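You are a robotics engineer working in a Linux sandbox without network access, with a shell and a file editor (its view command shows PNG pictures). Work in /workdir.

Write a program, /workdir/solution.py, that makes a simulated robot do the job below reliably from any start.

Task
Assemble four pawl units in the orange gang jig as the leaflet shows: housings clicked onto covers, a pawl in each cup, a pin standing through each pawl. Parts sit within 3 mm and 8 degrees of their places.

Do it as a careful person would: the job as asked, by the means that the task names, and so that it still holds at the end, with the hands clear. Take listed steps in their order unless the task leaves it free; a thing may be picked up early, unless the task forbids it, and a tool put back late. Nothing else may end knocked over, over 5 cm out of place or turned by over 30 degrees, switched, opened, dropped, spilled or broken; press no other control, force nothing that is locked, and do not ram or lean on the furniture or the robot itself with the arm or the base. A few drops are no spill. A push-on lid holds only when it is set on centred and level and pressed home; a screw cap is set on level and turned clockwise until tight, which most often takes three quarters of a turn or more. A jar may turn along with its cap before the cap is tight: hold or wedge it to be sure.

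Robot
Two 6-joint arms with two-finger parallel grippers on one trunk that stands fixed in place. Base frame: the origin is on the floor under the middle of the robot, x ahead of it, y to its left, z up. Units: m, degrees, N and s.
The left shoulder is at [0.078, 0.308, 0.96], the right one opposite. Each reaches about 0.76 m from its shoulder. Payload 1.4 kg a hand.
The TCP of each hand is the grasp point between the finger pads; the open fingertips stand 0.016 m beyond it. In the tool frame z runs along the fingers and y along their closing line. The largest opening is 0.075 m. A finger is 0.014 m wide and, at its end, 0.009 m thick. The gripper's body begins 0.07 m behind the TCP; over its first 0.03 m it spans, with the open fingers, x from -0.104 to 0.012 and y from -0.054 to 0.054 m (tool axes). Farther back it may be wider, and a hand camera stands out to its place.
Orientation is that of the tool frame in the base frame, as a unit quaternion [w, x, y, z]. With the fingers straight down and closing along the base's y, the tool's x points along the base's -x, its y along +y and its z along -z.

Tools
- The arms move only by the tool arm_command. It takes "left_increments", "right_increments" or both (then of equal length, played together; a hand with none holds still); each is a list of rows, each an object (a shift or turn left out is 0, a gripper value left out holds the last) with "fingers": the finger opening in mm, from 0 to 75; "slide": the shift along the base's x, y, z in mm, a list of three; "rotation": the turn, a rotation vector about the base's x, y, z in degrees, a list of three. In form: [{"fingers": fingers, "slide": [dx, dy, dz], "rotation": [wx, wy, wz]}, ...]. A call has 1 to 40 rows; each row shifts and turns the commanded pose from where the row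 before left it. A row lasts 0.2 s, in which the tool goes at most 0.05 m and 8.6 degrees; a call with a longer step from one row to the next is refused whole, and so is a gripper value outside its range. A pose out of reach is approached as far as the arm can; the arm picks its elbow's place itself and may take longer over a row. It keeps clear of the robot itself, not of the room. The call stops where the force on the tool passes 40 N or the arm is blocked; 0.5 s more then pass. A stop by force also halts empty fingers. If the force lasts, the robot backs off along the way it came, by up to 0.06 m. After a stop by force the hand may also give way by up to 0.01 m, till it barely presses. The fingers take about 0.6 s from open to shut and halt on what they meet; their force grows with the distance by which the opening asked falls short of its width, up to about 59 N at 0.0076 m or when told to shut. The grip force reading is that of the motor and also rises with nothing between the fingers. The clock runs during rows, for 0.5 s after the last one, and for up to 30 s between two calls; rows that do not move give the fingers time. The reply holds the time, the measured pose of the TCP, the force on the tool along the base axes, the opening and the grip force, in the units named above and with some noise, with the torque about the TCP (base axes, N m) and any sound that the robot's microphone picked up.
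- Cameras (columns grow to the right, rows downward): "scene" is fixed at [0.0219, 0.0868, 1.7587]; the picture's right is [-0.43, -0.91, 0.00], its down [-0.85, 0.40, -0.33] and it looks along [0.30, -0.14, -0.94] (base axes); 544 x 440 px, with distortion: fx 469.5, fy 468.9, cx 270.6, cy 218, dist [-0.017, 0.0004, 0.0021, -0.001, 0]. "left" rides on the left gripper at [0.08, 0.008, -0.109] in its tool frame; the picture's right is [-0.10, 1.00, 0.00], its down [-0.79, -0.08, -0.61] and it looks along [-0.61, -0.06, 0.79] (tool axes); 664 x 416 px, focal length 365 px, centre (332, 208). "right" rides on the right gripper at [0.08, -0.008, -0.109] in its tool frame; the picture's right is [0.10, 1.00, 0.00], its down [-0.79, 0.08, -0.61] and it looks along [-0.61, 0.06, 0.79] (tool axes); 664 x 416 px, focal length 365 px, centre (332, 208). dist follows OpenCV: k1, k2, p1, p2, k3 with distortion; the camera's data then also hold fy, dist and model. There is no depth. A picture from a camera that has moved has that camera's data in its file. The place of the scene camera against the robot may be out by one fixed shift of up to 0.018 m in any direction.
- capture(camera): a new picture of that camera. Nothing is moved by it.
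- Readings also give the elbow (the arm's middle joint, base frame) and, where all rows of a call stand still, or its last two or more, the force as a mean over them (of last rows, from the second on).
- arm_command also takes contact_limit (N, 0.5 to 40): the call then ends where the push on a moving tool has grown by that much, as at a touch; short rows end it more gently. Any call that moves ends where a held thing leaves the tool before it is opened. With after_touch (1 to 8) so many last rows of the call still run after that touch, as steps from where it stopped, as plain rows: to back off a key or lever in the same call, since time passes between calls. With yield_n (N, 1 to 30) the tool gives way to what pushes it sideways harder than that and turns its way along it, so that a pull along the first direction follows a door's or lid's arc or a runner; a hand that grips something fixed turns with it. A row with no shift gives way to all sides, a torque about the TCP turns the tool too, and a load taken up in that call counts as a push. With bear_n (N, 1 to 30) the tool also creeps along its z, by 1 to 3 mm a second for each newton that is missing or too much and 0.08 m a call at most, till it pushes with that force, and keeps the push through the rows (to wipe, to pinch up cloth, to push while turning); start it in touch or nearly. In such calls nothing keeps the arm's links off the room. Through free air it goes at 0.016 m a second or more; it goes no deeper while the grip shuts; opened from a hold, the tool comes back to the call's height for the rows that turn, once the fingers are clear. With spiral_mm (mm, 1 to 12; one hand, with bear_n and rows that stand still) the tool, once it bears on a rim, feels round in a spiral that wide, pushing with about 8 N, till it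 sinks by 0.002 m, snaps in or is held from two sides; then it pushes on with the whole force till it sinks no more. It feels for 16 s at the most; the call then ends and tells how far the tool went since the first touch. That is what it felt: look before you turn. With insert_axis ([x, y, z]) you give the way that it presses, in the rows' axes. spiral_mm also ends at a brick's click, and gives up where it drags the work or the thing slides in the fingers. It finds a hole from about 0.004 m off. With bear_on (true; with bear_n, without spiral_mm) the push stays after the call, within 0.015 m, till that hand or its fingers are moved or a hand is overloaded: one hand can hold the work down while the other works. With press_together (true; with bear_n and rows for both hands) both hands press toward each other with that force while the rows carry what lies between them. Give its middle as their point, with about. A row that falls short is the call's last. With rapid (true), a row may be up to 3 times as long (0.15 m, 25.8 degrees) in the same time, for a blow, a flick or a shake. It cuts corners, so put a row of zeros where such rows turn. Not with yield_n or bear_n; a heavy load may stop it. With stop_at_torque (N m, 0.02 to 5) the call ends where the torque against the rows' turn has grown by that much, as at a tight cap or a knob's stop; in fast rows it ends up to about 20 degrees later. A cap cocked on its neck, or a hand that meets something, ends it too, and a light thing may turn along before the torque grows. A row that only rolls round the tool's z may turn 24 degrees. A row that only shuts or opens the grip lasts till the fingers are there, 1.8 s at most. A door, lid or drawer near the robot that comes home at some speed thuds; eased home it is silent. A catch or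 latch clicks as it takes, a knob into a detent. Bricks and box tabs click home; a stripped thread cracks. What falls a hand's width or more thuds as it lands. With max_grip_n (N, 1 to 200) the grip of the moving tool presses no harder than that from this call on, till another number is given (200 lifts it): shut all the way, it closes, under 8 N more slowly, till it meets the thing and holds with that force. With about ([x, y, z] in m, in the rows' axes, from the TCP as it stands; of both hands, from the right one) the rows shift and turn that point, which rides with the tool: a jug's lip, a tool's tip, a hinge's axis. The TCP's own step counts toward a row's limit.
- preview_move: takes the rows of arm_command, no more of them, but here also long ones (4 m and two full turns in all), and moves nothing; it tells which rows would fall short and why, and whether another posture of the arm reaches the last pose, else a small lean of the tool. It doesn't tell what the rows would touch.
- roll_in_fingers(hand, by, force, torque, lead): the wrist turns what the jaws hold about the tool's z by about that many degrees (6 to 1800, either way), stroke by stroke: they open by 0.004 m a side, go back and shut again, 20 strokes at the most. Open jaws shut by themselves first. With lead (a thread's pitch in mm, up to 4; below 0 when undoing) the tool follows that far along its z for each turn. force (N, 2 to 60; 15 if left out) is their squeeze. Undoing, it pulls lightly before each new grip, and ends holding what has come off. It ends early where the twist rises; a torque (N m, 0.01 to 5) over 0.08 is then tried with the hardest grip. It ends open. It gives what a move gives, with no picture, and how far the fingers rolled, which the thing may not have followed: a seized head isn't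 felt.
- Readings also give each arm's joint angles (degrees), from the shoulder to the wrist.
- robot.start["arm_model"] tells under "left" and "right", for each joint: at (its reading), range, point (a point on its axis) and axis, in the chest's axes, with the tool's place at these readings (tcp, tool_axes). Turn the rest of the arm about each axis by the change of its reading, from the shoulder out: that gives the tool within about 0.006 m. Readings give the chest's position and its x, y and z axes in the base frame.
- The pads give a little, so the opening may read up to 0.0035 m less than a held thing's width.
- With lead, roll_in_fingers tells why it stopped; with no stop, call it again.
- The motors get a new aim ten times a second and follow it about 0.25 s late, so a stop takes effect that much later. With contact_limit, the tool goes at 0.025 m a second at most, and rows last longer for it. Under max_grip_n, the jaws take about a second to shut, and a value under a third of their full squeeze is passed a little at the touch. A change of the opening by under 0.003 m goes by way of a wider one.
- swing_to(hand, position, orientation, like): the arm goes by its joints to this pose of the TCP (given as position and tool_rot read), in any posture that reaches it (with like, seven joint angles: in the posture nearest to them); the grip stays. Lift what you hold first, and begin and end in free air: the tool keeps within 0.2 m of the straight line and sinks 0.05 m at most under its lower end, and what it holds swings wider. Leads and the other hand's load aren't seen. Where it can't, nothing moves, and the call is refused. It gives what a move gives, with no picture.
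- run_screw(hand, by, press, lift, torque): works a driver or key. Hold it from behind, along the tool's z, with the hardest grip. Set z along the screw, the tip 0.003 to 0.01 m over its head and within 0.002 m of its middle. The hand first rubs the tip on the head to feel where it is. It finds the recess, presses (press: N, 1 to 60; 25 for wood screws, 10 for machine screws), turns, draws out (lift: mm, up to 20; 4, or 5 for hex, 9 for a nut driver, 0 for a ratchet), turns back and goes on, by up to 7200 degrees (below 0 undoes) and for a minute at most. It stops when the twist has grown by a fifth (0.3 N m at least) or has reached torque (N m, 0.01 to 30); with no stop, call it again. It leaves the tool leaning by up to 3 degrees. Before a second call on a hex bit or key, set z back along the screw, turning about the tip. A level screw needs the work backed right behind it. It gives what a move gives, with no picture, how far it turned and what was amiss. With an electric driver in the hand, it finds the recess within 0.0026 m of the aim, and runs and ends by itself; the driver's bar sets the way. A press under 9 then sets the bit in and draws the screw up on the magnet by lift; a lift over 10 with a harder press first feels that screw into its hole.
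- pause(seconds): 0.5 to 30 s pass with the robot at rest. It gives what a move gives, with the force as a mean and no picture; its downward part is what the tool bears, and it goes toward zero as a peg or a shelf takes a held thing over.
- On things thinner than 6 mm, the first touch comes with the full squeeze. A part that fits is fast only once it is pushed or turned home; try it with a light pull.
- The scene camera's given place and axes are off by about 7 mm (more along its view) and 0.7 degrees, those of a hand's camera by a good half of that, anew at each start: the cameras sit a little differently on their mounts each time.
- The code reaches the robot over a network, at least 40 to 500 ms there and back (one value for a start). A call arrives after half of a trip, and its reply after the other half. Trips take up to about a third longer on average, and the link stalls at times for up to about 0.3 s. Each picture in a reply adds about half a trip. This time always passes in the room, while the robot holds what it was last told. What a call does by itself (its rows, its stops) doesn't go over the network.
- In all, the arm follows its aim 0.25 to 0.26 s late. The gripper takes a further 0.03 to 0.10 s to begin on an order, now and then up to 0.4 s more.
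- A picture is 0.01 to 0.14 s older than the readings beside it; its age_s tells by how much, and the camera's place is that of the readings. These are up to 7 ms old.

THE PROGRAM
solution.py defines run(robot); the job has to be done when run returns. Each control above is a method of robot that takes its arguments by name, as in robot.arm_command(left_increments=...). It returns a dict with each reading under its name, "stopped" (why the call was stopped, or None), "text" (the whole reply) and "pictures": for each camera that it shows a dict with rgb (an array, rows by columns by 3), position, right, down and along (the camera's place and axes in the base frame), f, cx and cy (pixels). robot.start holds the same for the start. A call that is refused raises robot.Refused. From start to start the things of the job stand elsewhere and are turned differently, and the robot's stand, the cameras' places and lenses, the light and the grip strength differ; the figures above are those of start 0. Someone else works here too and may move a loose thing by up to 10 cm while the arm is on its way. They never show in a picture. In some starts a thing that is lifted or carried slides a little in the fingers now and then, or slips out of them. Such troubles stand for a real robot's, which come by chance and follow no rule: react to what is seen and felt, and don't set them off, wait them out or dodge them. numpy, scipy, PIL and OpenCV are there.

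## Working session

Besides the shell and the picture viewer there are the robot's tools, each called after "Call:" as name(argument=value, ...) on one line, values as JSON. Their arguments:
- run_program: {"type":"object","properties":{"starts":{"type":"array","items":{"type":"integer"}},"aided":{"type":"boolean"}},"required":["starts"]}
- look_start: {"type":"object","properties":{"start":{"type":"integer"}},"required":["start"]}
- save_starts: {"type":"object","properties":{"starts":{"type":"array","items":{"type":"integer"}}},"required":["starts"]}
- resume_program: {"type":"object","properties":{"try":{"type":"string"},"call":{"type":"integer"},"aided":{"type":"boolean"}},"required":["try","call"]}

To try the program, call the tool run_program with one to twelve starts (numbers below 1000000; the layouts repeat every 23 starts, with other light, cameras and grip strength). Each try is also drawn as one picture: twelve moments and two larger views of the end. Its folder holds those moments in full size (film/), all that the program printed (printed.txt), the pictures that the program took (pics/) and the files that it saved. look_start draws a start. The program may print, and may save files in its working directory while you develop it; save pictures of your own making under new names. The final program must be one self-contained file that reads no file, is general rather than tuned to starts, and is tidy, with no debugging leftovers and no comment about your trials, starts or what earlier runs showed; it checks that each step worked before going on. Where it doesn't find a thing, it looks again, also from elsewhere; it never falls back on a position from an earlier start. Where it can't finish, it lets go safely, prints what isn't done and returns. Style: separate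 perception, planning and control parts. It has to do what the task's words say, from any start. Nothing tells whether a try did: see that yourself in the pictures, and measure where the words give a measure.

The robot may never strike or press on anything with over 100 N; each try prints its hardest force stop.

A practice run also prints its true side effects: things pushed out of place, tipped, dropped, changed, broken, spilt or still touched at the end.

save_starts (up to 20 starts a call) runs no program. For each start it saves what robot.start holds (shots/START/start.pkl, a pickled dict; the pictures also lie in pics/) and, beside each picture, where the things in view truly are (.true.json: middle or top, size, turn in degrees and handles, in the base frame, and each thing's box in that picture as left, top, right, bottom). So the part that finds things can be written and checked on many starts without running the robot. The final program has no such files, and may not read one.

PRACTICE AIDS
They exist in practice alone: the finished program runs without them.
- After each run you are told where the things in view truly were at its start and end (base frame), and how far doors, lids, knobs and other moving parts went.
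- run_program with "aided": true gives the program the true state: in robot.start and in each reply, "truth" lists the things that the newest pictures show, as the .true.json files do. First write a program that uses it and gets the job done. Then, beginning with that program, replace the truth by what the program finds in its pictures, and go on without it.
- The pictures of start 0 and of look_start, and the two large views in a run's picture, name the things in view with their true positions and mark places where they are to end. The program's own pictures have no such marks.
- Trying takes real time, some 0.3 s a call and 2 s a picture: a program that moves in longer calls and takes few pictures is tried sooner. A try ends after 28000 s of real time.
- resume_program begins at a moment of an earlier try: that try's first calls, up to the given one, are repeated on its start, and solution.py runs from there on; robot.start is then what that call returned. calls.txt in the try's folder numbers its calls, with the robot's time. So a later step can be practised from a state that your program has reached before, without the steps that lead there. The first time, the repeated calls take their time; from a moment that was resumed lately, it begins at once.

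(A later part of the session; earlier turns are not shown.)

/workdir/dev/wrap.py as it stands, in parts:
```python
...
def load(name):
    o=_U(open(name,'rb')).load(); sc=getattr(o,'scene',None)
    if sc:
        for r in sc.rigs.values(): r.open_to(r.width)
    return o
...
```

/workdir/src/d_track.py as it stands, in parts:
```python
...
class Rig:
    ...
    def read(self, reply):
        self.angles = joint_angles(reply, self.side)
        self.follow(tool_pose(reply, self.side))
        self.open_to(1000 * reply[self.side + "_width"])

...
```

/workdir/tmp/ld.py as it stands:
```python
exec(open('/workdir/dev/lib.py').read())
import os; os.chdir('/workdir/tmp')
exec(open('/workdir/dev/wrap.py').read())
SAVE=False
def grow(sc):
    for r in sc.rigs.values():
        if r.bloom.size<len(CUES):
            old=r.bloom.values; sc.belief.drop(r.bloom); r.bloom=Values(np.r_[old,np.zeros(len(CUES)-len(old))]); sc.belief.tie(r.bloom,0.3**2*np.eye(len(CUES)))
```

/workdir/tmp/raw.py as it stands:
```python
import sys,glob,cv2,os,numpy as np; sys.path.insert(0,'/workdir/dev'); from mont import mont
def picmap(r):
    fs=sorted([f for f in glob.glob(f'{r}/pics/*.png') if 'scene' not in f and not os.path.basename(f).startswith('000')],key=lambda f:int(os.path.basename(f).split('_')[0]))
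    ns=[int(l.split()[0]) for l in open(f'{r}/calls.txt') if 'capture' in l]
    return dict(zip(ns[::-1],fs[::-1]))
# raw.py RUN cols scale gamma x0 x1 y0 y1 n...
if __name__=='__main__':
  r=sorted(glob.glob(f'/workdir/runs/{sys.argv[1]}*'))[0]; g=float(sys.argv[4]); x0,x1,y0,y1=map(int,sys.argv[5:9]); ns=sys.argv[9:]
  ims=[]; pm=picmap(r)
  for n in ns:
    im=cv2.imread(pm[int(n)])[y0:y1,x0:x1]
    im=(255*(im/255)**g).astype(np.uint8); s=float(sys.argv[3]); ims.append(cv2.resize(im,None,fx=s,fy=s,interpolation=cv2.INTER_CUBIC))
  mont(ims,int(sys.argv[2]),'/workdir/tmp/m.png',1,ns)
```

Call:
run_program(starts=[115,103,117,119])

```text
start 115: the program ran to its end; ended at 873 s after 328 calls; force stops 0; side effects: none; picture: runs/042_start115/film.png
truly, at the start (base frame, m): small cover middle [0.42, -0.37, 0.75], turned -161.0 degrees; hub pawl middle [0.533, 0.246, 0.753], turned -87.0 degrees; pivot pin middle [0.545, -0.184, 0.76], turned -90.0 degrees; small cover middle [0.339, -0.24, 0.75], turned 128.0 degrees; hub pawl middle [0.546, 0.21, 0.761], turned -50.0 degrees; pivot pin middle [0.545, -0.228, 0.76], turned -90.0 degrees; small cover middle [0.448, -0.225, 0.75], turned 179.0 degrees; hub pawl middle [0.545, 0.145, 0.753], turned 13.0 degrees; pivot pin middle [0.545, -0.272, 0.76], turned -90.0 degrees; small cover middle [0.539, -0.098, 0.75], turned 11.0 degrees; hub pawl middle [0.527, 0.117, 0.755], turned -167.0 degrees; small housing middle [0.314, 0.172, 0.757], turned 9.0 degrees; small housing middle [0.309, 0.324, 0.757], turned 79.0 degrees; small housing middle [0.448, 0.142, 0.757], turned 19.0 degrees; small housing middle [0.412, 0.278, 0.757], turned -90.0 degrees
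truly, at the end (base frame, m): small cover middle [0.345, -0.08, 0.767], turned -2.0 degrees; hub pawl middle [0.533, 0.246, 0.753], turned -87.0 degrees; small cover middle [0.45, 0.019, 0.767], turned 0.0 degrees; hub pawl middle [0.546, 0.21, 0.761], turned -50.0 degrees; small cover middle [0.45, -0.08, 0.767], turned 0.0 degrees; hub pawl middle [0.545, 0.145, 0.753], turned 13.0 degrees; small cover middle [0.346, 0.02, 0.767], turned 0.0 degrees; hub pawl middle [0.527, 0.117, 0.755], turned -167.0 degrees; small housing middle [0.444, 0.019, 0.794], turned 0.0 degrees; small housing middle [0.389, -0.08, 0.794], turned 22.0 degrees; small housing middle [0.306, -0.263, 0.757], turned -151.0 degrees; small housing middle [0.34, -0.08, 0.794], turned -1.0 degrees; leaflet middle [0.738, -0.064, 0.873], turned -99.0 degrees
Trouble: dropped on purpose.
Trouble: dropped on purpose.
Trouble: dropped on purpose.
Trouble: dropped on purpose.
Trouble: a housing is not where it was.
RuntimeError('call cap')

start 103: the program ran to its end; ended at 531 s after 178 calls; force stops 0; side effects: none; picture: runs/042_start103/film.png
truly, at the start (base frame, m): small cover middle [0.386, -0.346, 0.75], turned -46.0 degrees; hub pawl middle [0.495, 0.354, 0.761], turned -90.0 degrees; pivot pin middle [0.495, -0.084, 0.76], turned -90.0 degrees; small cover middle [0.337, -0.211, 0.75], turned -147.0 degrees; hub pawl middle [0.488, 0.324, 0.756], turned 118.0 degrees; pivot pin middle [0.495, -0.128, 0.76], turned -90.0 degrees; small cover middle [0.494, -0.012, 0.75], turned -112.0 degrees; hub pawl middle [0.497, 0.268, 0.761], turned -10.0 degrees; pivot pin middle [0.495, -0.172, 0.76], turned -90.0 degrees; small cover middle [0.386, -0.092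, 0.75], turned 16.0 degrees; hub pawl middle [0.497, 0.225, 0.761], turned 30.0 degrees; small housing middle [0.272, 0.23, 0.757], turned -3.0 degrees; small housing middle [0.381, 0.422, 0.757], turned 152.0 degrees; small housing middle [0.419, 0.229, 0.757], turned 90.0 degrees; small housing middle [0.612, 0.436, 0.757], turned 67.0 degrees
truly, at the end (base frame, m): small cover middle [0.296, 0.02, 0.767], turned 0.0 degrees; hub pawl middle [0.495, 0.354, 0.761], turned -90.0 degrees; pivot pin middle [0.495, -0.084, 0.76], turned -90.0 degrees; small cover middle [0.399, 0.02, 0.767], turned 0.0 degrees; hub pawl middle [0.488, 0.324, 0.756], turned 118.0 degrees; small cover middle [0.232, 0.244, 0.767], turned -7.0 degrees; hub pawl middle [0.497, 0.268, 0.761], turned -10.0 degrees; small cover middle [0.4, 0.119, 0.767], turned 0.0 degrees; hub pawl middle [0.497, 0.225, 0.761], turned 30.0 degrees; pivot pin middle [0.495, -0.216, 0.76], turned -90.0 degrees; small housing middle [0.272, 0.23, 0.757], turned -3.0 degrees; small housing middle [0.381, 0.422, 0.757], turned 152.0 degrees; small housing middle [0.419, 0.229, 0.757], turned 90.0 degrees; small housing middle [0.612, 0.436, 0.757], turned 67.0 degrees; leaflet middle [0.687, 0.112, 0.873], turned -99.0 degrees
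Trouble: dropped on purpose.
Trouble: dropped on purpose.
RuntimeError('call cap')

start 117: the program ran to its end; ended at 691 s after 211 calls; force stops 0; side effects: none; picture: runs/042_start117/film.png
truly, at the start (base frame, m): small cover middle [0.25, -0.191, 0.75], turned 7.0 degrees; hub pawl middle [0.495, 0.254, 0.761], turned -90.0 degrees; pivot pin middle [0.495, -0.184, 0.76], turned -90.0 degrees; small cover middle [0.283, -0.315, 0.75], turned 78.0 degrees; hub pawl middle [0.496, 0.21, 0.761], turned -50.0 degrees; pivot pin middle [0.495, -0.228, 0.76], turned -90.0 degrees; small cover middle [0.483, -0.083, 0.75], turned 86.0 degrees; hub pawl middle [0.497, 0.168, 0.761], turned -10.0 degrees; pivot pin middle [0.495, -0.272, 0.76], turned -90.0 degrees; small cover middle [0.401, -0.3, 0.75], turned 98.0 degrees; hub pawl middle [0.486, 0.132, 0.753], turned 10.0 degrees; pivot pin middle [0.495, -0.316, 0.76], turned -90.0 degrees; small housing middle [0.348, 0.326, 0.757], turned -17.0 degrees; small housing middle [0.26, 0.165, 0.757], turned 79.0 degrees; small housing middle [0.495, 0.015, 0.757], turned -4.0 degrees; small housing middle [0.478, 0.357, 0.757], turned 59.0 degrees
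truly, at the end (base frame, m): small cover middle [0.466, 0.021, 0.77], turned 171.0 degrees; hub pawl middle [0.495, 0.254, 0.761], turned -90.0 degrees; pivot pin middle [0.495, -0.184, 0.76], turned -90.0 degrees; small cover middle [0.296, -0.08, 0.767], turned 0.0 degrees; hub pawl middle [0.496, 0.21, 0.761], turned -50.0 degrees; small cover middle [0.399, -0.08, 0.767], turned 0.0 degrees; hub pawl middle [0.497, 0.168, 0.761], turned -10.0 degrees; small cover middle [0.4, 0.02, 0.767], turned 0.0 degrees; hub pawl middle [0.486, 0.132, 0.753], turned 10.0 degrees; small housing middle [0.348, 0.326, 0.757], turned -17.0 degrees; small housing middle [0.26, 0.165, 0.757], turned 79.0 degrees; small housing middle [0.496, 0.015, 0.757], turned -4.0 degrees; small housing middle [0.478, 0.357, 0.757], turned 59.0 degrees; leaflet middle [0.667, 0.048, 0.873], turned -93.0 degrees
Trouble: dropped on purpose.
RuntimeError('call cap')

start 119: the program ran to its end; ended at 1129 s after 347 calls; force stops 0; side effects: none; picture: runs/042_start119/film.png
truly, at the start (base frame, m): small cover middle [0.707, -0.208, 0.75], turned -173.0 degrees; hub pawl middle [0.559, 0.405, 0.753], turned -90.0 degrees; pivot pin middle [0.545, -0.034, 0.76], turned -90.0 degrees; small cover middle [0.359, -0.05, 0.75], turned 113.0 degrees; hub pawl middle [0.533, 0.374, 0.756], turned 146.0 degrees; pivot pin middle [0.545, -0.078, 0.76], turned -90.0 degrees; small cover middle [0.471, -0.053, 0.75], turned -153.0 degrees; hub pawl middle [0.547, 0.318, 0.761], turned -10.0 degrees; pivot pin middle [0.545, -0.122, 0.76], turned -90.0 degrees; small cover middle [0.542, -0.262, 0.75], turned -178.0 degrees; hub pawl middle [0.548, 0.262, 0.753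], turned 29.0 degrees; pivot pin middle [0.545, -0.166, 0.76], turned -90.0 degrees; small housing middle [0.284, 0.273, 0.757], turned -164.0 degrees; small housing middle [0.311, 0.444, 0.757], turned -33.0 degrees; small housing middle [0.429, 0.281, 0.757], turned -5.0 degrees; small housing middle [0.455, 0.431, 0.757], turned -48.0 degrees
truly, at the end (base frame, m): small cover middle [0.382, 0.144, 0.774], turned -28.0 degrees; hub pawl middle [0.559, 0.405, 0.753], turned -90.0 degrees; pivot pin middle [0.545, -0.034, 0.76], turned -90.0 degrees; small cover middle [0.45, 0.07, 0.767], turned 1.0 degrees; hub pawl middle [0.533, 0.374, 0.756], turned 146.0 degrees; pivot pin middle [0.545, -0.078, 0.76], turned -90.0 degrees; small cover middle [0.346, 0.07, 0.767], turned 0.0 degrees; hub pawl middle [0.547, 0.318, 0.761], turned -10.0 degrees; pivot pin middle [0.545, -0.122, 0.76], turned -90.0 degrees; small cover middle [0.345, 0.17, 0.767], turned 1.0 degrees; hub pawl middle [0.548, 0.262, 0.753], turned 29.0 degrees; pivot pin middle [0.545, -0.166, 0.76], turned -90.0 degrees; small housing middle [0.444, 0.069, 0.794], turned 1.0 degrees; small housing middle [0.434, 0.112, 0.798], turned 4.0 degrees; small housing middle [0.368, 0.227, 0.774], turned -5.0 degrees; small housing middle [0.341, 0.07, 0.794], turned 0.0 degrees
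Trouble: a cover is not where it was.
Trouble: dropped on purpose.
Trouble: dropped on purpose.
Trouble: no cover can be picked up.
Trouble: no cover can be picked up.
Trouble: no cover can be picked up.
Trouble: no cover can be picked up.
Trouble: dropped on purpose.
Trouble: dropped on purpose.
RuntimeError('call cap')
```

```bash
cd /workdir; for s in 115 103 117 119; do echo == $s; grep -v "look\|move \|creep\|fingers\|adopt\|\]   \|GRIPPED\|DOWN\|^ \|Traceback\|TEXT" runs/042_start$s/log.txt | uniq | cut -c1-175 | grep -A4 "TROUBLE" | grep -v "^--"; done
```

```text
== 115
[73 173s] TROUBLE dropped on purpose
[74 175s] LOSE cover [392.12 -18.8   75.45]
[83 200s] SEARCHED cover [392. -19.  10.] ['[380.3 -18.4  21.9] yaw 0.6 tilt 9.8']
[83 200s] GRIP cover [380.3 -18.4  21.9] yaw 0.6 tilt 9.8 right True w 58 tip [ 1.6  0.  11.2] roll 0 goal [433.7 -77.3  17.3] yaw 0.5 tilt 0.3 lean 6 16
[93 247s] PICKED cover w 57.4 inhand [-0.4  0.1 -1.4  0.2  0.4 -0.1]
[165 387s] TROUBLE dropped on purpose
[166 389s] LOSE cover [373.37  14.96  76.07]
[176 427s] SEARCHED cover [373.  15.  10.] ['[367.3   8.4  30.6] yaw 5.7 tilt 10.9']
[176 427s] GRIP cover [367.3   8.4  30.6] yaw 5.7 tilt 10.9 left True w 58 tip [ 1.6  0.  11.2] roll 0 goal [329.3 -78.4  17.9] yaw 0.5 tilt 0.3 lean 5 16
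[186 476s] PICKED cover w 57.2 inhand [ 0.5  0.  -0.6  0.3 -0.2 -0. ]
[208 525s] TROUBLE dropped on purpose
[209 526s] LOSE housing [393.41  42.87  90.81]
[216 545s] SEARCHED housing [393.  43.  10.] ['[395.   73.6  18.5] yaw -6.9 tilt 38.7']
[216 545s] GRIP housing [395.   73.6  18.5] yaw -6.9 tilt 38.7 right False w 22 tip [ 1.1  4.  23.2] roll 0 goal [ 302.3 -261.8    6.3] yaw -150.0 tilt 12.0 lean 15 33
[231 608s] PICKED housing w 21.5 inhand [ 2.8  0.3 -0.2  1.   2.1  1.5]
[306 765s] TROUBLE dropped on purpose
[307 767s] LOSE housing [341.3  -74.82 105.5 ]
[307 767s] SEARCHED housing [341. -75.  10.] []
[307 767s] GRIP housing [ 301.1 -260.6    6.9] yaw -149.8 tilt 12.1 right False w 22 tip [ 0.   0.8 21.6] roll 0 goal [ 300.1 -266.2    0. ] yaw 0.0 tilt 0.0 lean 4 8
[313 789s] LOSE housing [ 300.67 -263.35   20.6 ]
[313 789s] TROUBLE a housing is not where it was
[322 820s] SEARCHED housing [ 301. -263.   21.] ['[ 300.8 -260.     0.2] yaw -150.2 tilt 0.1']
[322 820s] SEARCHED housing [341. -75.  10.] []
[328 872s] SEARCHED housing [381. -28.  26.] []
RuntimeError: call cap
== 103
[71 204s] TROUBLE dropped on purpose
[72 205s] LOSE cover [291.22 131.36 103.37]
[79 223s] SEARCHED cover [291. 131.  10.] ['[301.7 156.9  18.5] yaw 22.2 tilt 30.3']
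[79 223s] GRIP cover [ 343.8 -198.7    0.3] yaw -145.6 tilt 0.1 right True w 70 tip [5.8 0.7 9.5] roll 0 goal [282.3  26.5  17.8] yaw 1.7 tilt 0.2 lean 8 8
[91 279s] PICKED cover w 69.2 inhand [ 1.2 -0.2 -0.9  0.1  0.   0.4]
[162 451s] TROUBLE dropped on purpose
[163 452s] LOSE cover [255.93 156.53  78.43]
[172 480s] SEARCHED cover [256. 157.  10.] []
[178 530s] SEARCHED cover [332.  78.  26.] []
RuntimeError: call cap
== 117
[101 281s] TROUBLE dropped on purpose
[102 282s] LOSE cover [399.15  39.91  73.88]
[111 316s] SEARCHED cover [399.  40.  10.] []
[111 316s] GRIP cover [ 400.2 -300.7    0.1] yaw 99.1 tilt 0.0 right True w 58 tip [ 1.6  0.  11.2] roll 0 goal [383.   26.3  17.6] yaw 1.2 tilt 0.1 lean 16 16
[122 371s] PICKED cover w 57.1 inhand [-0.4 -0.2 -0.8 -0.5  0.1  0.2]
== 119
[35 102s] TROUBLE a cover is not where it was
[39 113s] SEARCHED cover [358. -60.  15.] ['[ 341.6 -157.1    0.1] yaw 117.3 tilt 0.0']
[39 113s] GRIP cover [477.3 -63.8   0.1] yaw -154.7 tilt 0.0 right True w 70 tip [5.8 0.7 9.5] roll 0 goal [341.8  60.3  17.7] yaw -2.1 tilt 0.2 lean 8 8
[54 135s] PICKED cover w 69.4 inhand [ 0.1 -0.2 -0.4  0.1  0.2  0.7]
[64 156s] EXAMINED cover [ 0.4 -0.5  0.7] yaw -0.2 tilt 0.1 [  0.86 648.22] at [342.  61.] hyaw False shank False
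[80 192s] TROUBLE dropped on purpose
[81 193s] LOSE cover [321.17 130.88  73.95]
[90 220s] SEARCHED cover [321. 131.  10.] ['[322.2 127.4  20.2] yaw -25.0 tilt 11.8']
[90 220s] GRIP cover [322.2 127.4  20.2] yaw -25.0 tilt 11.8 left True w 70 tip [5.8 0.  9.5] roll 0 goal [345.4 160.7  17.9] yaw -1.9 tilt 0.2 lean 12 0
[104 268s] PICKED cover w 69.5 inhand [-0.2  0.2 -0.9 -0.1 -0.5  0.6]
[182 427s] TROUBLE dropped on purpose
[183 429s] LOSE cover [393.87 121.75  76.09]
[192 452s] SEARCHED cover [394. 122.  10.] ['[379.1 133.   28.1] yaw -24.4 tilt 21.5']
[192 452s] LOSE cover [390.52 127.8   39.24]
[192 452s] TROUBLE no cover can be picked up
[198 503s] SEARCHED cover [391. 128.  39.] ['[379.3 133.   27.8] yaw -24.5 tilt 21.4']
[198 503s] LOSE cover [390.7  127.81  38.96]
[198 503s] TROUBLE no cover can be picked up
[204 554s] SEARCHED cover [391. 128.  39.] ['[379.2 133.   28.1] yaw -24.4 tilt 21.6']
[204 554s] LOSE cover [390.66 127.74  39.25]
[204 554s] TROUBLE no cover can be picked up
[211 605s] SEARCHED cover [391. 128.  39.] ['[379.3 133.   28. ] yaw -24.5 tilt 21.5']
[211 605s] LOSE cover [390.72 127.74  39.09]
[211 605s] TROUBLE no cover can be picked up
[219 666s] SEARCHED cover [391. 128.  39.] ['[379.3 132.9  28.1] yaw -24.5 tilt 21.5']
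[219 666s] GRIP housing [438.3 268.5  -0.1] yaw -6.8 tilt 0.2 left True w 22 tip [ 0.   0.  21.5] roll 0 goal [342.4  60.6  37.1] yaw -1.9 tilt 0.2 lean 0 0
[233 716s] PICKED housing w 21.4 inhand [ 0.3 -0.1 -0.7 -0.4  0.3 -0.1]
[235 723s] TROUBLE dropped on purpose
[236 725s] LOSE housing [385.16 175.22  93.29]
[243 746s] SEARCHED housing [385. 175.  10.] []
[243 746s] GRIP housing [297.5 266.3   0.4] yaw -166.0 tilt 0.2 left True w 22 tip [ 0.   0.  21.5] roll 0 goal [342.3  60.7  37.1] yaw -1.9 tilt 0.3 lean 0 0
[258 802s] PICKED housing w 21.6 inhand [ 0.2  0.  -0.4  0.3  0.4 -0.5]
[333 1067s] TROUBLE dropped on purpose
[334 1068s] LOSE housing [421.44  99.78 106.36]
[341 1087s] SEARCHED housing [421. 100.  10.] []
[347 1129s] SEARCHED housing [385. 175.  10.] []
[347 1129s] SEARCHED housing [396. 109.  26.] []
```

```bash
cd /workdir && ls runs/042_start*/ck*.pkl | tr '\n' ' '; cat > tmp/t42.py <<'EOF'
exec(open('/workdir/tmp/rp.py').read())
cases=[('115',328),('103',172),('117',111),('119',192),('119',243),('119',341)]
rows=[]
for s,n in cases:
    J=load(f'/workdir/runs/042_start{s}/ck{n}.pkl'); rows.append(np.hstack([cv2.resize(v.rgb[:330,:,::-1].astype(np.uint8),None,fx=0.8,fy=0.8) for v in J.scene.views[-3:]]))
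cv2.imwrite('/workdir/tmp/m.png',np.vstack(rows))
EOF
python3 tmp/t42.py
```

```text
runs/042_start103/ck172.pkl runs/042_start103/ck178.pkl runs/042_start103/ck31.pkl runs/042_start103/ck56.pkl runs/042_start103/ck79.pkl runs/042_start115/ck176.pkl runs/042_start115/ck216.pkl runs/042_start115/ck30.pkl runs/042_start115/ck307.pkl runs/042_start115/ck322.pkl runs/042_start115/ck328.pkl runs/042_start115/ck55.pkl runs/042_start115/ck83.pkl runs/042_start117/ck111.pkl runs/042_start117/ck137.pkl runs/042_start117/ck143.pkl runs/042_start117/ck173.pkl runs/042_start117/ck179.pkl runs/042_start117/ck205.pkl runs/042_start117/ck211.pkl runs/042_start117/ck38.pkl runs/042_start119/ck192.pkl runs/042_start119/ck198.pkl runs/042_start119/ck204.pkl runs/042_start119/ck211.pkl runs/042_start119/ck219.pkl runs/042_start119/ck243.pkl runs/042_start119/ck282.pkl runs/042_start119/ck288.pkl runs/042_start119/ck31.pkl runs/042_start119/ck320.pkl runs/042_start119/ck341.pkl runs/042_start119/ck347.pkl runs/042_start119/ck37.pkl runs/042_start119/ck39.pkl runs/042_start119/ck90.pkl 
```

View /workdir/tmp/m.png

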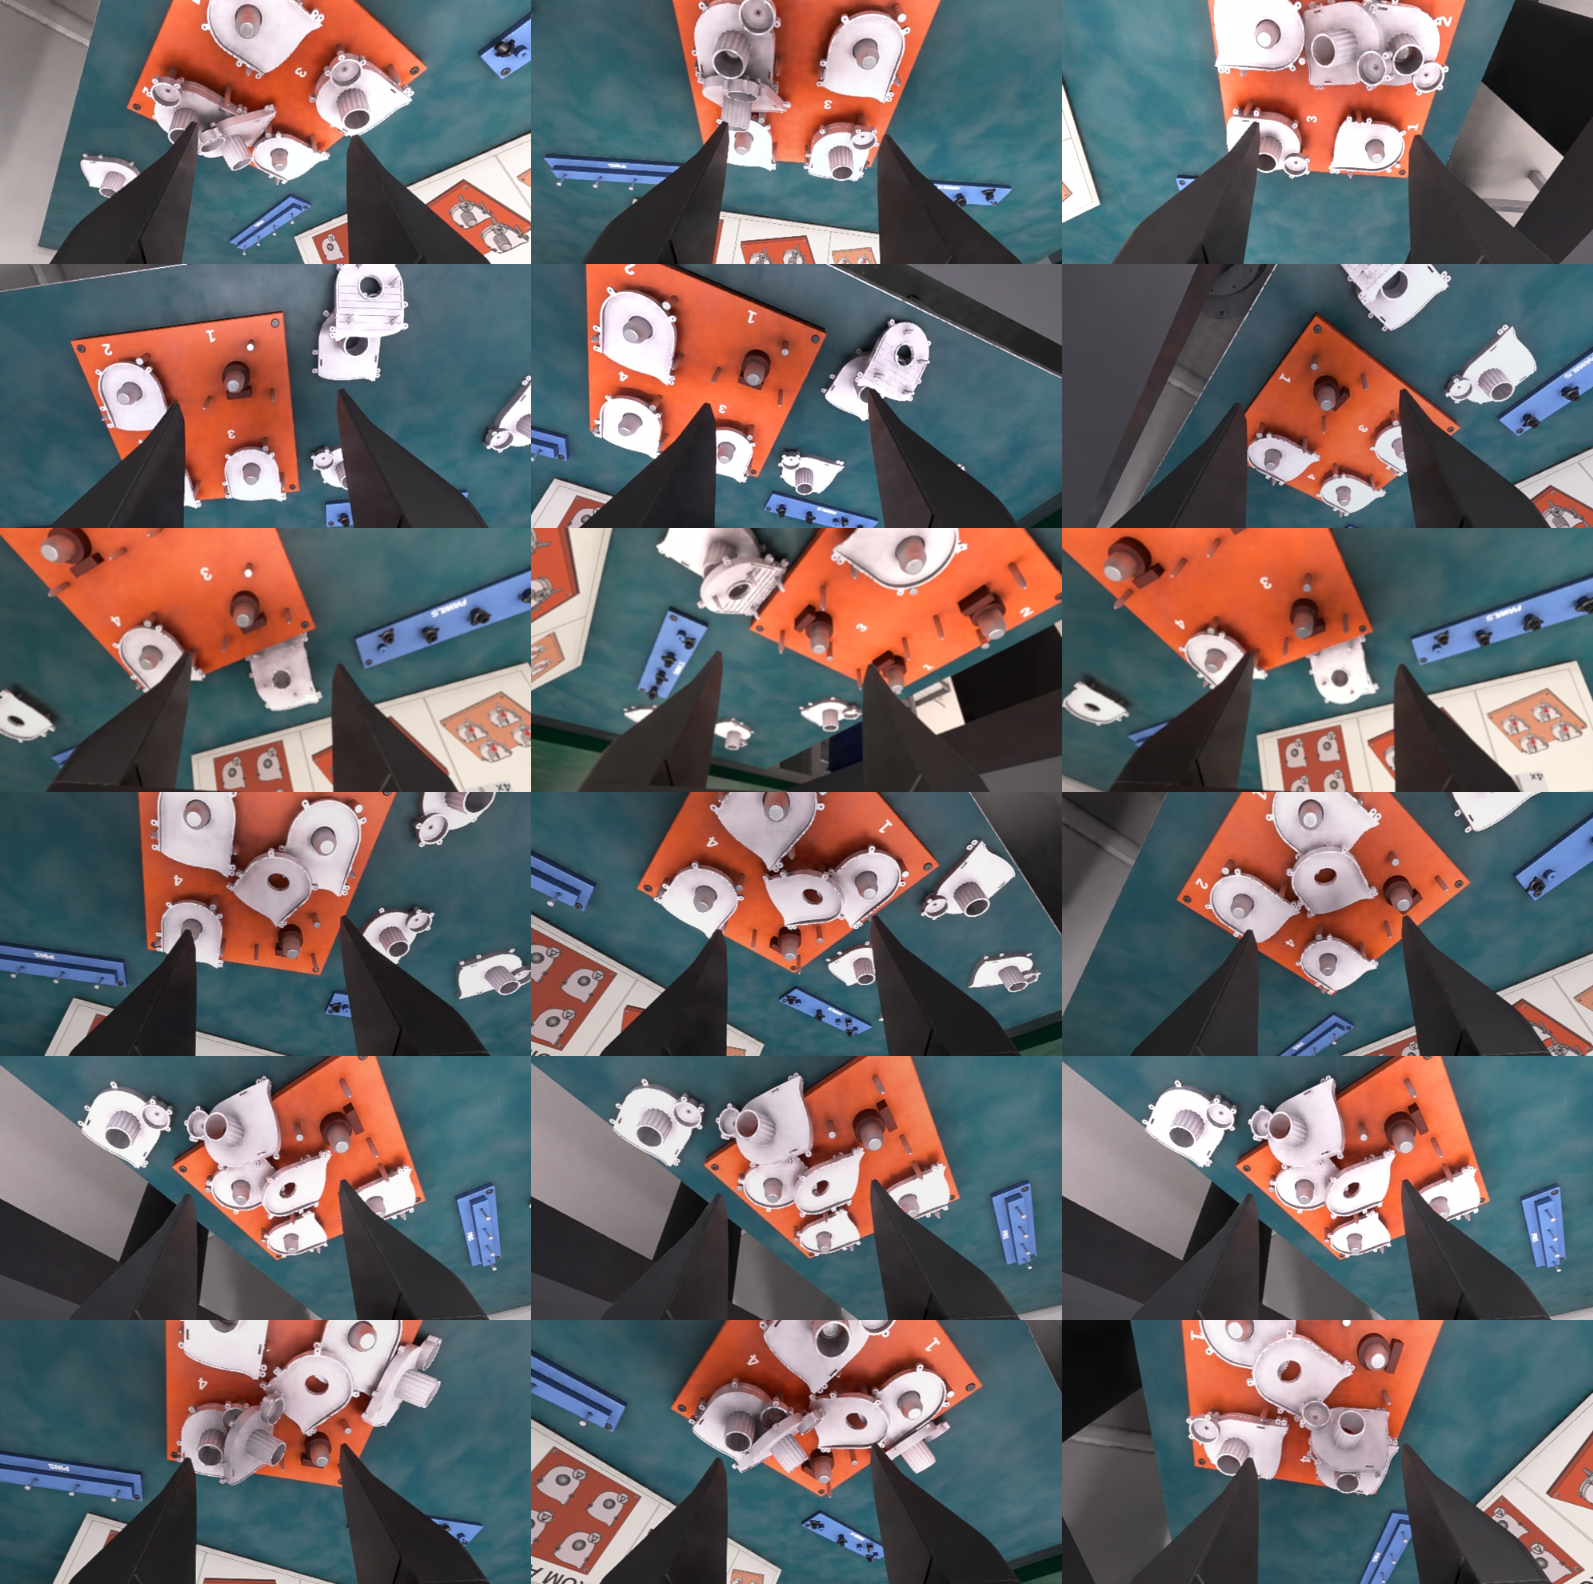

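```bash
cd /workdir; wc -l src/*.py; cat src/i_job.py
```

```text
   128 src/a_head.py
   163 src/b_shape.py
   245 src/c_models.py
   494 src/d_track.py
   354 src/e_scene.py
   134 src/f_small.py
   506 src/g_plan.py
   233 src/h_arm.py
   147 src/i_job.py
   226 src/j_hands.py
   273 src/k_job.py
  2903 total


class Lookout:
    """Takes the cameras to where they are needed, and finds things."""

    # The hand's yaw and tilt for a series of pictures from different directions.
    ANGLES = ((0, -10), (50, 10), (-50, 10), (0, 25), (85, -5), (-85, -5), (25, 0))

    def __init__(self, robot):
        self.scene = Scene(robot.start)
        self.arms = {side: Arm(robot, self.scene, side) for side in SIDES}
        self.leads, self.rounds = collections.defaultdict(list), 0

    def use(self, side):
        """An arm, once the other one is out of its way."""
        for other in self.arms.values():
            if other.side != side:
                other.park()
        return self.arms[side]

    def view(self, target, distance, **wishes):
        """A picture of a point, by whichever arm can take it best; None if neither can."""
        plans = {side: plan_view(self.scene, rig, target, distance, **wishes) for side, rig in self.scene.rigs.items()}
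        side = min(plans, key=lambda side: plans[side][0] + 3 * self.arms[side].parked
                   - self.scene.rigs[side].outward * target[1] / 100)
        return self.view_from(side, plans[side][1])

    def view_from(self, side, tool):
        """A picture from a tool pose; None if there is no such pose or the arm doesn't get there."""
        if tool is None:
            return None
        arm = self.use(side)
        try:
            arm.travel(tool, fingers=75)
        except Trouble as trouble:
            print("A picture is left out: %s." % trouble)
            return None
        return arm.look()

    def close_views(self, target, distance, count, first=0):
        """Pictures of a point from several directions."""
        views = []
        for yaw, tilt in np.roll(self.ANGLES, -first, 0)[:count]:
            seen_along = [unit(target - view.pose[:3, 3]) for view in views]
            views += filter(None, [self.view(target, distance, yaw=yaw, tilt=tilt, avoid=seen_along)])
        return views

    def lacks(self, *kinds):
        return any(len(self.scene.all(kind)) < (len(STATIONS) if kind in PARTS else 1) for kind in kinds)

    def sweep(self, places, distance, yaw=0, kinds=None):
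        """Looks at places (x, y to the arm's own side) with each arm; given kinds, only while one is lacking."""
        for side, rig in self.scene.rigs.items():
            for x, y in places:
                if kinds is None or self.lacks(*kinds):
                    target = np.array([x, rig.outward * y, 0])
                    view = self.view_from(side, plan_view(self.scene, rig, target, distance, rig.outward * yaw)[1])
                    if view:
                        discover(self.scene, view)

    def survey(self):
        """Finds the fixtures, covers and housings, and notes where the small parts should be."""
        scene = self.scene
        for arm in self.arms.values():
            discover(scene, arm.look())
        self.sweep(((340, 380), (340, 60), (480, 120), (500, 380), (660, 330), (660, 60)), 340)
        if not scene.one("leaflet"):
            discover_leaflet(scene, scene.views)
        self.search_bench("jig", "strip", "rack", "cover", "housing")
        if self.lacks("jig", "strip", "rack"):
            raise Trouble("the jig, the pawls' strip or the pins' rack was not found")
        self.leads["pawl"] = [apply(scene.one("strip").pose, (-5, y, 10)) for y in (40, -40)]
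        for y in SLOTS:
            scene.put_on(Body("pin", None), scene.one("rack"), flat_pose(0, y, RACK_FLOOR), spread(0.3, (1.5, 1.5, 0)))

    def search_bench(self, *kinds):
        for yaw in (-40, 40):
            self.sweep(grid((240, 360, 490, 620, 740), (0, 220, 440)), 280, yaw + 15 * (self.rounds % 3), kinds)

    def search_pawls(self, place, reach):
        """Finds the pawls around a place; one that shows poorly and off to the side gets pictures of its own."""
        views = self.close_views(place, 185, 3, self.rounds)
        for pawl in discover_pawls(self.scene, views, place, reach):
            if views[-1].scores[pawl][0] < 0.85 and np.linalg.norm(pawl.middle - place) > 30:
                self.scene.forget(pawl)
                self.search_pawls(pawl.middle, 15)

    def search_shells(self, kind, place):
        """Finds the covers or housings around a place: flat on the table, or else fallen onto something."""
        views = []
        for yaw, tilt in np.roll(self.ANGLES, -self.rounds, 0)[:3]:
            view = self.lacks(kind) and self.view(place * (1, 1, 0), 300, yaw=yaw, tilt=tilt)
            if view:
                discover(self.scene, view)
                views.append(view)
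        if self.lacks(kind):
            discover_fallen(self.scene, views, kind, place)

    def search_around(self, kind, place):
        if kind == "pawl":
            self.search_pawls(place, 110)
        elif kind == "pin":
            discover_pins(self.scene, self.close_views(place, 185, 2, self.rounds))
        else:
            self.search_shells(kind, place)

    def search(self, kind, widely):
        """Looks for the unknown parts of a kind where they were last seen or should be, or else all over."""
        leads = self.leads[kind]
        for place in leads[::-1]:
            if self.lacks(kind):
                self.search_around(kind, place)
        if self.lacks(kind):
            self.rounds += 1
            if widely:
                self.search_widely(kind, leads)
        if not self.lacks(kind):
            leads.clear()

    def search_widely(self, kind, leads):
        if kind == "pawl":
            strip, jig = self.scene.one("strip"), self.scene.one("jig")
            places = [*grid(range(290, 720, 140), range(-420, 600, 140), [10]), jig.pose[:3, 3] + 26 * UP]
            places.sort(key=lambda place: np.linalg.norm(place - [strip.middle, *leads][-1]))
            for place in [*leads, *apply(strip.pose, grid([0], SLOTS, [10])), *places]:
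                if self.lacks(kind):
                    self.search_around(kind, place)
        elif kind == "pin":
            for place in apply(self.scene.one("rack").pose, grid([0], SLOTS, [20])):
                if self.lacks(kind):
                    self.search_around(kind, place)
        else:
            self.search_around(kind, self.scene.one("jig").middle)
            self.search_bench(kind)

    def lose(self, part):
        """Forgets a part, and notes where to look for it."""
        self.leads[part.kind].append(part.middle if part.middle[2] < 70 else part.middle * (1, 1, 0) + 10 * UP)
        self.scene.forget(part)

    def check_doubts(self):
        """Has a good look at each loose part that the latest pictures did not show where it was."""
        for part in [part for part in self.scene.standing() if part.missable and part.misses > 1]:
            views = self.close_views(part.middle, 185 if part.small else 260, 2)
            if views and not any(view.scores.get(part, (0, 0))[0] > part.least_share + 0.1 for view in views):
                self.lose(part)
            part.misses = 0
```

```bash
cd /workdir; cat src/k_job.py
```

```text
class Job:
    """Builds the units in the leaflet's order: all covers, all housings, all pawls, all pins."""

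    # How high over its seat a part is lined up, how exactly, and how near to the seat it must then come down.
    ENTRIES = {"cover": (24, 1.4, 2.5), "housing": (17, 1.2, 4), "pawl": (9.5, 0.7, 1.8)}
    # How far a part may end from its seat: sideways and in height (mm), in tilt and in yaw (degrees).
    TOLERANCES = {"cover": (2.6, 1.8, 4, 6.5), "housing": (2.6, 1.5, 4, 6.5), "pawl": (2.7, 1.6, 7, 180),
                  "pin": (2.7, 2.6, 9, 180)}

    def __init__(self, robot):
        self.lookout = Lookout(robot)
        self.scene, self.handler = self.lookout.scene, Handler(self.lookout)
        self.units, self.twists = [{} for _ in STATIONS], collections.Counter()
        self.shunned = []

    def seat(self, kind, station):
        jig = self.scene.one("jig").pose
        if kind in ("cover", "housing"):
            return jig @ flat_pose(*STATIONS[station], SEATS[kind])
        housing = self.units[station]["housing"].pose
        return housing @ flat_pose(*CUP, SEATS[kind], yaw_of(inv(housing) @ jig) / 2)

    def sits_well(self, part, station):
        offset = inv(self.seat(part.kind, station)) @ part.pose
        errors = np.hypot(*offset[:2, 3]), offset[2, 3], tilt_of(offset), yaw_of(offset)
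        return np.all(np.abs(errors) <= self.TOLERANCES[part.kind])

    def open_stations(self, kind):
        """The stations that are ready for a part of this kind."""
        return [station for station, unit in enumerate(self.units) if set(unit) == set(PARTS[:PARTS.index(kind)])]

    def free_stations(self, kind, own=None):
        """The open stations at which no loose part of this kind lies, other than one's `own`."""
        others = [part for part in self.loose(kind) if part is not own]
        return [station for station in self.open_stations(kind)
                if all(apart(other.pose, self.seat(kind, station))[0] > 30 for other in others)]

    def crooked_stations(self):
        """The stations whose pawl is turned too far from the jig or its housing; it turns more exactly on its pin."""
        def crooked(unit):
            turns = [yaw_of(inv(body.pose) @ unit["pawl"].pose) for body in (self.scene.one("jig"), unit["housing"])]
            return np.abs(turns).max() > max(6.3 if "pin" in unit else 15, np.ptp(turns) / 2 + 2.5)

        return [station for station, unit in enumerate(self.units) if "pawl" in unit and crooked(unit)]

    def loose(self, kind):
        return [part for part in self.scene.all(kind) if part.loose]

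    def goals(self, part):
        """The ways to leave a part at a free station: (station, pose from the seat), pose and cost of each."""
        ways = [(np.eye(4), 0)]
        if part.kind == "pawl":
            ways = [(pose(drop * UP), (drop / 2.5) ** 2) for drop in (1, 1.8, 2.6, 3.4, 4.2)]
        elif part.kind == "pin":
            ways = [(flat_pose(0, 0, 0, yaw), 0) for yaw in range(0, 360, 15)]
        rows = [((station, way), self.seat(part.kind, station) @ way, cost)
                for station in self.free_stations(part.kind, part) for way, cost in ways]
        return [np.array([row[k] for row in rows], object if k == 0 else float) for k in range(3)]

    def fetch(self, kind):
        """Takes up a loose part and returns the arm and the planned move, or else shoves one to a better place."""
        jig = self.scene.one("jig")
        parts = sorted(self.loose(kind), key=lambda part: (part.middle[2] < 30, tilt_of(part.pose) > 12,
                                                           np.linalg.norm(part.middle - jig.middle)))
        for part in parts:
            _, places, costs = self.goals(part)
            move = len(places) and plan_move(self.scene, part, places, costs, self.shunned)
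            if move:
                self.shunned.append((move.side, part.pose @ move.grasp.pose))
                return self.handler.pick(part, move, lambda rig: not move.direct or plan_release(
                    self.scene, rig, places, costs) is not None), move
        for part in parts:
            stroke = kind != "pin" and (plan_shove if part.small else plan_drag)(self.scene, part, self.shunned)
            if stroke:
                self.shunned.append((stroke.side, stroke.start))
                return self.handler.shove(part, stroke)
        self.lookout.rounds += 1
        for part in parts:
            if part.missable:
                self.lookout.lose(part)
        raise Trouble("no %s can be picked up" % kind)

    def set_down(self, arm, wanted=None):
        """Leaves the load at a place on the way, or at any spare place."""
        part, place = arm.rig.held, plan_set_down(self.scene, arm.rig, wanted)
        if place is None:
            raise Trouble("there is no place to leave the %s" % part.kind)
        self.handler.lower(arm, lambda: place, *((13, 0.8, 3) if part.kind == "pin" else (6, 2.5, 4)), tries=3)
        self.handler.release(arm, stroke_after(place))
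        if part.kind == "pawl":
            self.lookout.lose(part)
        else:
            arm.look()

    def insert(self, arm, station, way):
        """Brings the load into its seat; returns whether it got there."""
        kind, unit = arm.rig.held.kind, self.units[station]

        def place():
            return self.seat(kind, station) @ way

        if kind == "pin":
            return self.handler.thread(arm, place, unit["pawl"], unit["housing"])
        entry, across, play = self.ENTRIES[kind]
        for _ in range(3):
            if not self.handler.lower(arm, place, entry - way[2, 3], across, play, list(unit.values())[-1:]):
                return False
            if kind != "housing" or self.handler.press(arm):
                return True
            self.handler.lift(arm, entry)
            self.handler.watch(arm, unit.values(), 1)
        return False

    def deliver(self, arm, move):
        part = arm.rig.held
        labels, places, costs = self.goals(part)
        index = plan_release(self.scene, arm.rig, places, costs) if move.direct else None
        if index is None:
            return self.set_down(arm, None if move.direct else move.goal)
        station, way = labels[index]
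        if not self.insert(arm, station, way):
            raise Trouble("a %s did not go into its place" % part.kind)
        self.handler.release(arm)
        self.units[station][part.kind] = part
        self.examine(station, ["pin", "pawl"] if part.kind == "pin" else [part.kind], arm)

    def find_again(self, kind, station, dropped, views):
        """Finds a part afresh near its seat, in the given pictures and in more from other sides; else None."""
        small = shape_of(kind).small
        noise = spread(0.7, (2, 2, 6)) if small else spread(1.5, 3)
        for count, group in zip((3, 5), dropped_poses(kind, dropped)):
            if small and len(views) < count:
                target = apply(self.seat(kind, station), 12 * UP)
                views += self.lookout.close_views(target, 165, count - len(views), len(views))
            seat = self.seat(kind, station)
            found = views and self.scene.adopt(views, [(kind, seat @ guess, noise) for guess in group],
                                               *((0.68, 40) if kind == "pin" else (0.55, 60)))
            if not found and kind == "pin" and shank_shows(views, seat):
                found = Body(kind, seat)
                self.scene.put(found, seat, noise)
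            if found:
                return found
        return None

    def enter(self, part, station):
        """Counts a part to its unit if it sits well. A pawl does however it is turned, and always under a pin."""
        unit = self.units[station]
        if "pin" in unit or self.sits_well(part, station):
            unit[part.kind], part.loose = part, False
            unit["cover"].buried = "housing" in unit

    def examine(self, station, kinds, arm=None):
        """Checks a station's topmost parts, first with the arm that has just let go there."""
        unit, views = self.units[station], []
        for kind in kinds:
            part = unit.pop(kind)
            dropped = inv(self.seat(kind, station)) @ part.pose
            self.scene.forget(part)
            if arm and not views:
                views.append(self.handler.watch(arm, [body for body in unit.values() if not body.buried], 1))
            found = self.find_again(kind, station, dropped, views)
            if "pin" in unit and not found:
                found = part
                self.scene.put(part, self.seat(kind, station) @ dropped, spread(0.7, 3))
            if found:
                found.clicked = part.clicked
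                self.enter(found, station)
            else:
                self.lookout.leads[kind].append(self.seat(kind, station)[:3, 3])
        for kind in set(kinds) - set(unit):
            raise Trouble("a %s does not sit well" % kind)

    def twist(self, station):
        """Turns a pawl right in its cup."""
        pawl = self.units[station]["pawl"]
        self.twists[station] += 1
        start, angle = raised(pawl.pose, 1), np.clip(yaw_of(inv(pawl.pose) @ self.seat("pawl", station)), -25, 25)
        move = Router(self.scene, pawl, start, [start @ flat_pose(0, 0, 0, angle)], 0, (), self.shunned).first_move()
        if not move:
            raise Trouble("a pawl cannot be turned in its cup")
        self.shunned.append((move.side, start @ move.grasp.pose))
        self.examine(station, ["pawl"], self.handler.twist(pawl, move, angle))

    def take_stock(self, kind):
        """Looks for what has gone astray, and all over if no part of this kind is at hand."""
        self.lookout.check_doubts()
        for station in self.free_stations("pin"):
            pin = self.lookout.lacks("pin") and self.find_again("pin", station, np.eye(4), [])
            if pin:
                self.enter(pin, station)
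        for other in PARTS[:max(2, PARTS.index(kind) + 1)]:
            self.lookout.search(other, widely=other == kind and not self.loose(kind))

    def recover(self):
        """Frees both hands: a part that has slipped out is given up for lost, one that is still held is set down."""
        for arm in self.lookout.arms.values():
            rig, part = arm.rig, arm.rig.held
            if part:
                arm.command([{}] * 4)
            if part and arm.lost_hold():
                self.scene.let_go(rig, 1, 3)
                self.lookout.lose(part)
            if not rig.held and rig.tool()[2, 3] < 100:
                arm.fingers(min(75, rig.width + 6))
            if rig.tool()[2, 3] < 100:
                self.handler.lift(arm, 40)
            if rig.held:
                self.handler.watch(arm, force=2)
                self.set_down(arm)

    def advance(self, kind):
        """Takes one step toward a part of this kind at each station; returns whether there was one to take."""
        crooked = [station for station in self.crooked_stations()
                   if self.twists[station] < (12 if "pin" in self.units[station] else 3)]
        if any(rig.held for rig in self.scene.rigs.values()):
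            self.recover()
        elif crooked:
            self.twist(crooked[0])
        elif self.open_stations(kind):
            self.take_stock(kind)
            fetched = self.open_stations(kind) and self.fetch(kind)
            if fetched:
                self.deliver(*fetched)
        else:
            return False
        return True

    def repeat(self, step, tries):
        """Repeats a step while it returns true or runs into trouble, but not into the same one again and again."""
        troubles = collections.Counter()
        for _ in range(tries):
            try:
                if not step():
                    return
                troubles.clear()
            except Trouble as trouble:
                print("Trouble: %s." % trouble)
                troubles[str(trouble)] += 1
                if step != self.recover:
                    self.repeat(self.recover, 3)
                if troubles[str(trouble)] > 3:
                    return

    def assemble(self):
        for kind in PARTS:
            self.repeat(functools.partial(self.advance, kind), 32)

    def report(self):
        for station, unit in enumerate(self.units):
            missing = [kind for kind in PARTS if kind not in unit]
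            if missing:
                print("Not done: station %d lacks its %s." % (station + 1, ", ".join(missing)))
        for station in self.crooked_stations():
            print("Not done: the pawl at station %d is turned wrongly." % (station + 1))

    def run(self):
        self.repeat(self.lookout.survey, 3)
        if not self.lookout.lacks("jig", "strip", "rack"):
            self.assemble()
            for station, unit in enumerate(self.units):
                if "pin" in unit:
                    self.repeat(functools.partial(self.examine, station, ["pin", "pawl"]), 1)
            self.assemble()
        self.repeat(self.recover, 3)
        for arm in self.lookout.arms.values():
            self.repeat(arm.park, 3)
        self.report()


def run(robot):
    Job(robot).run()
```

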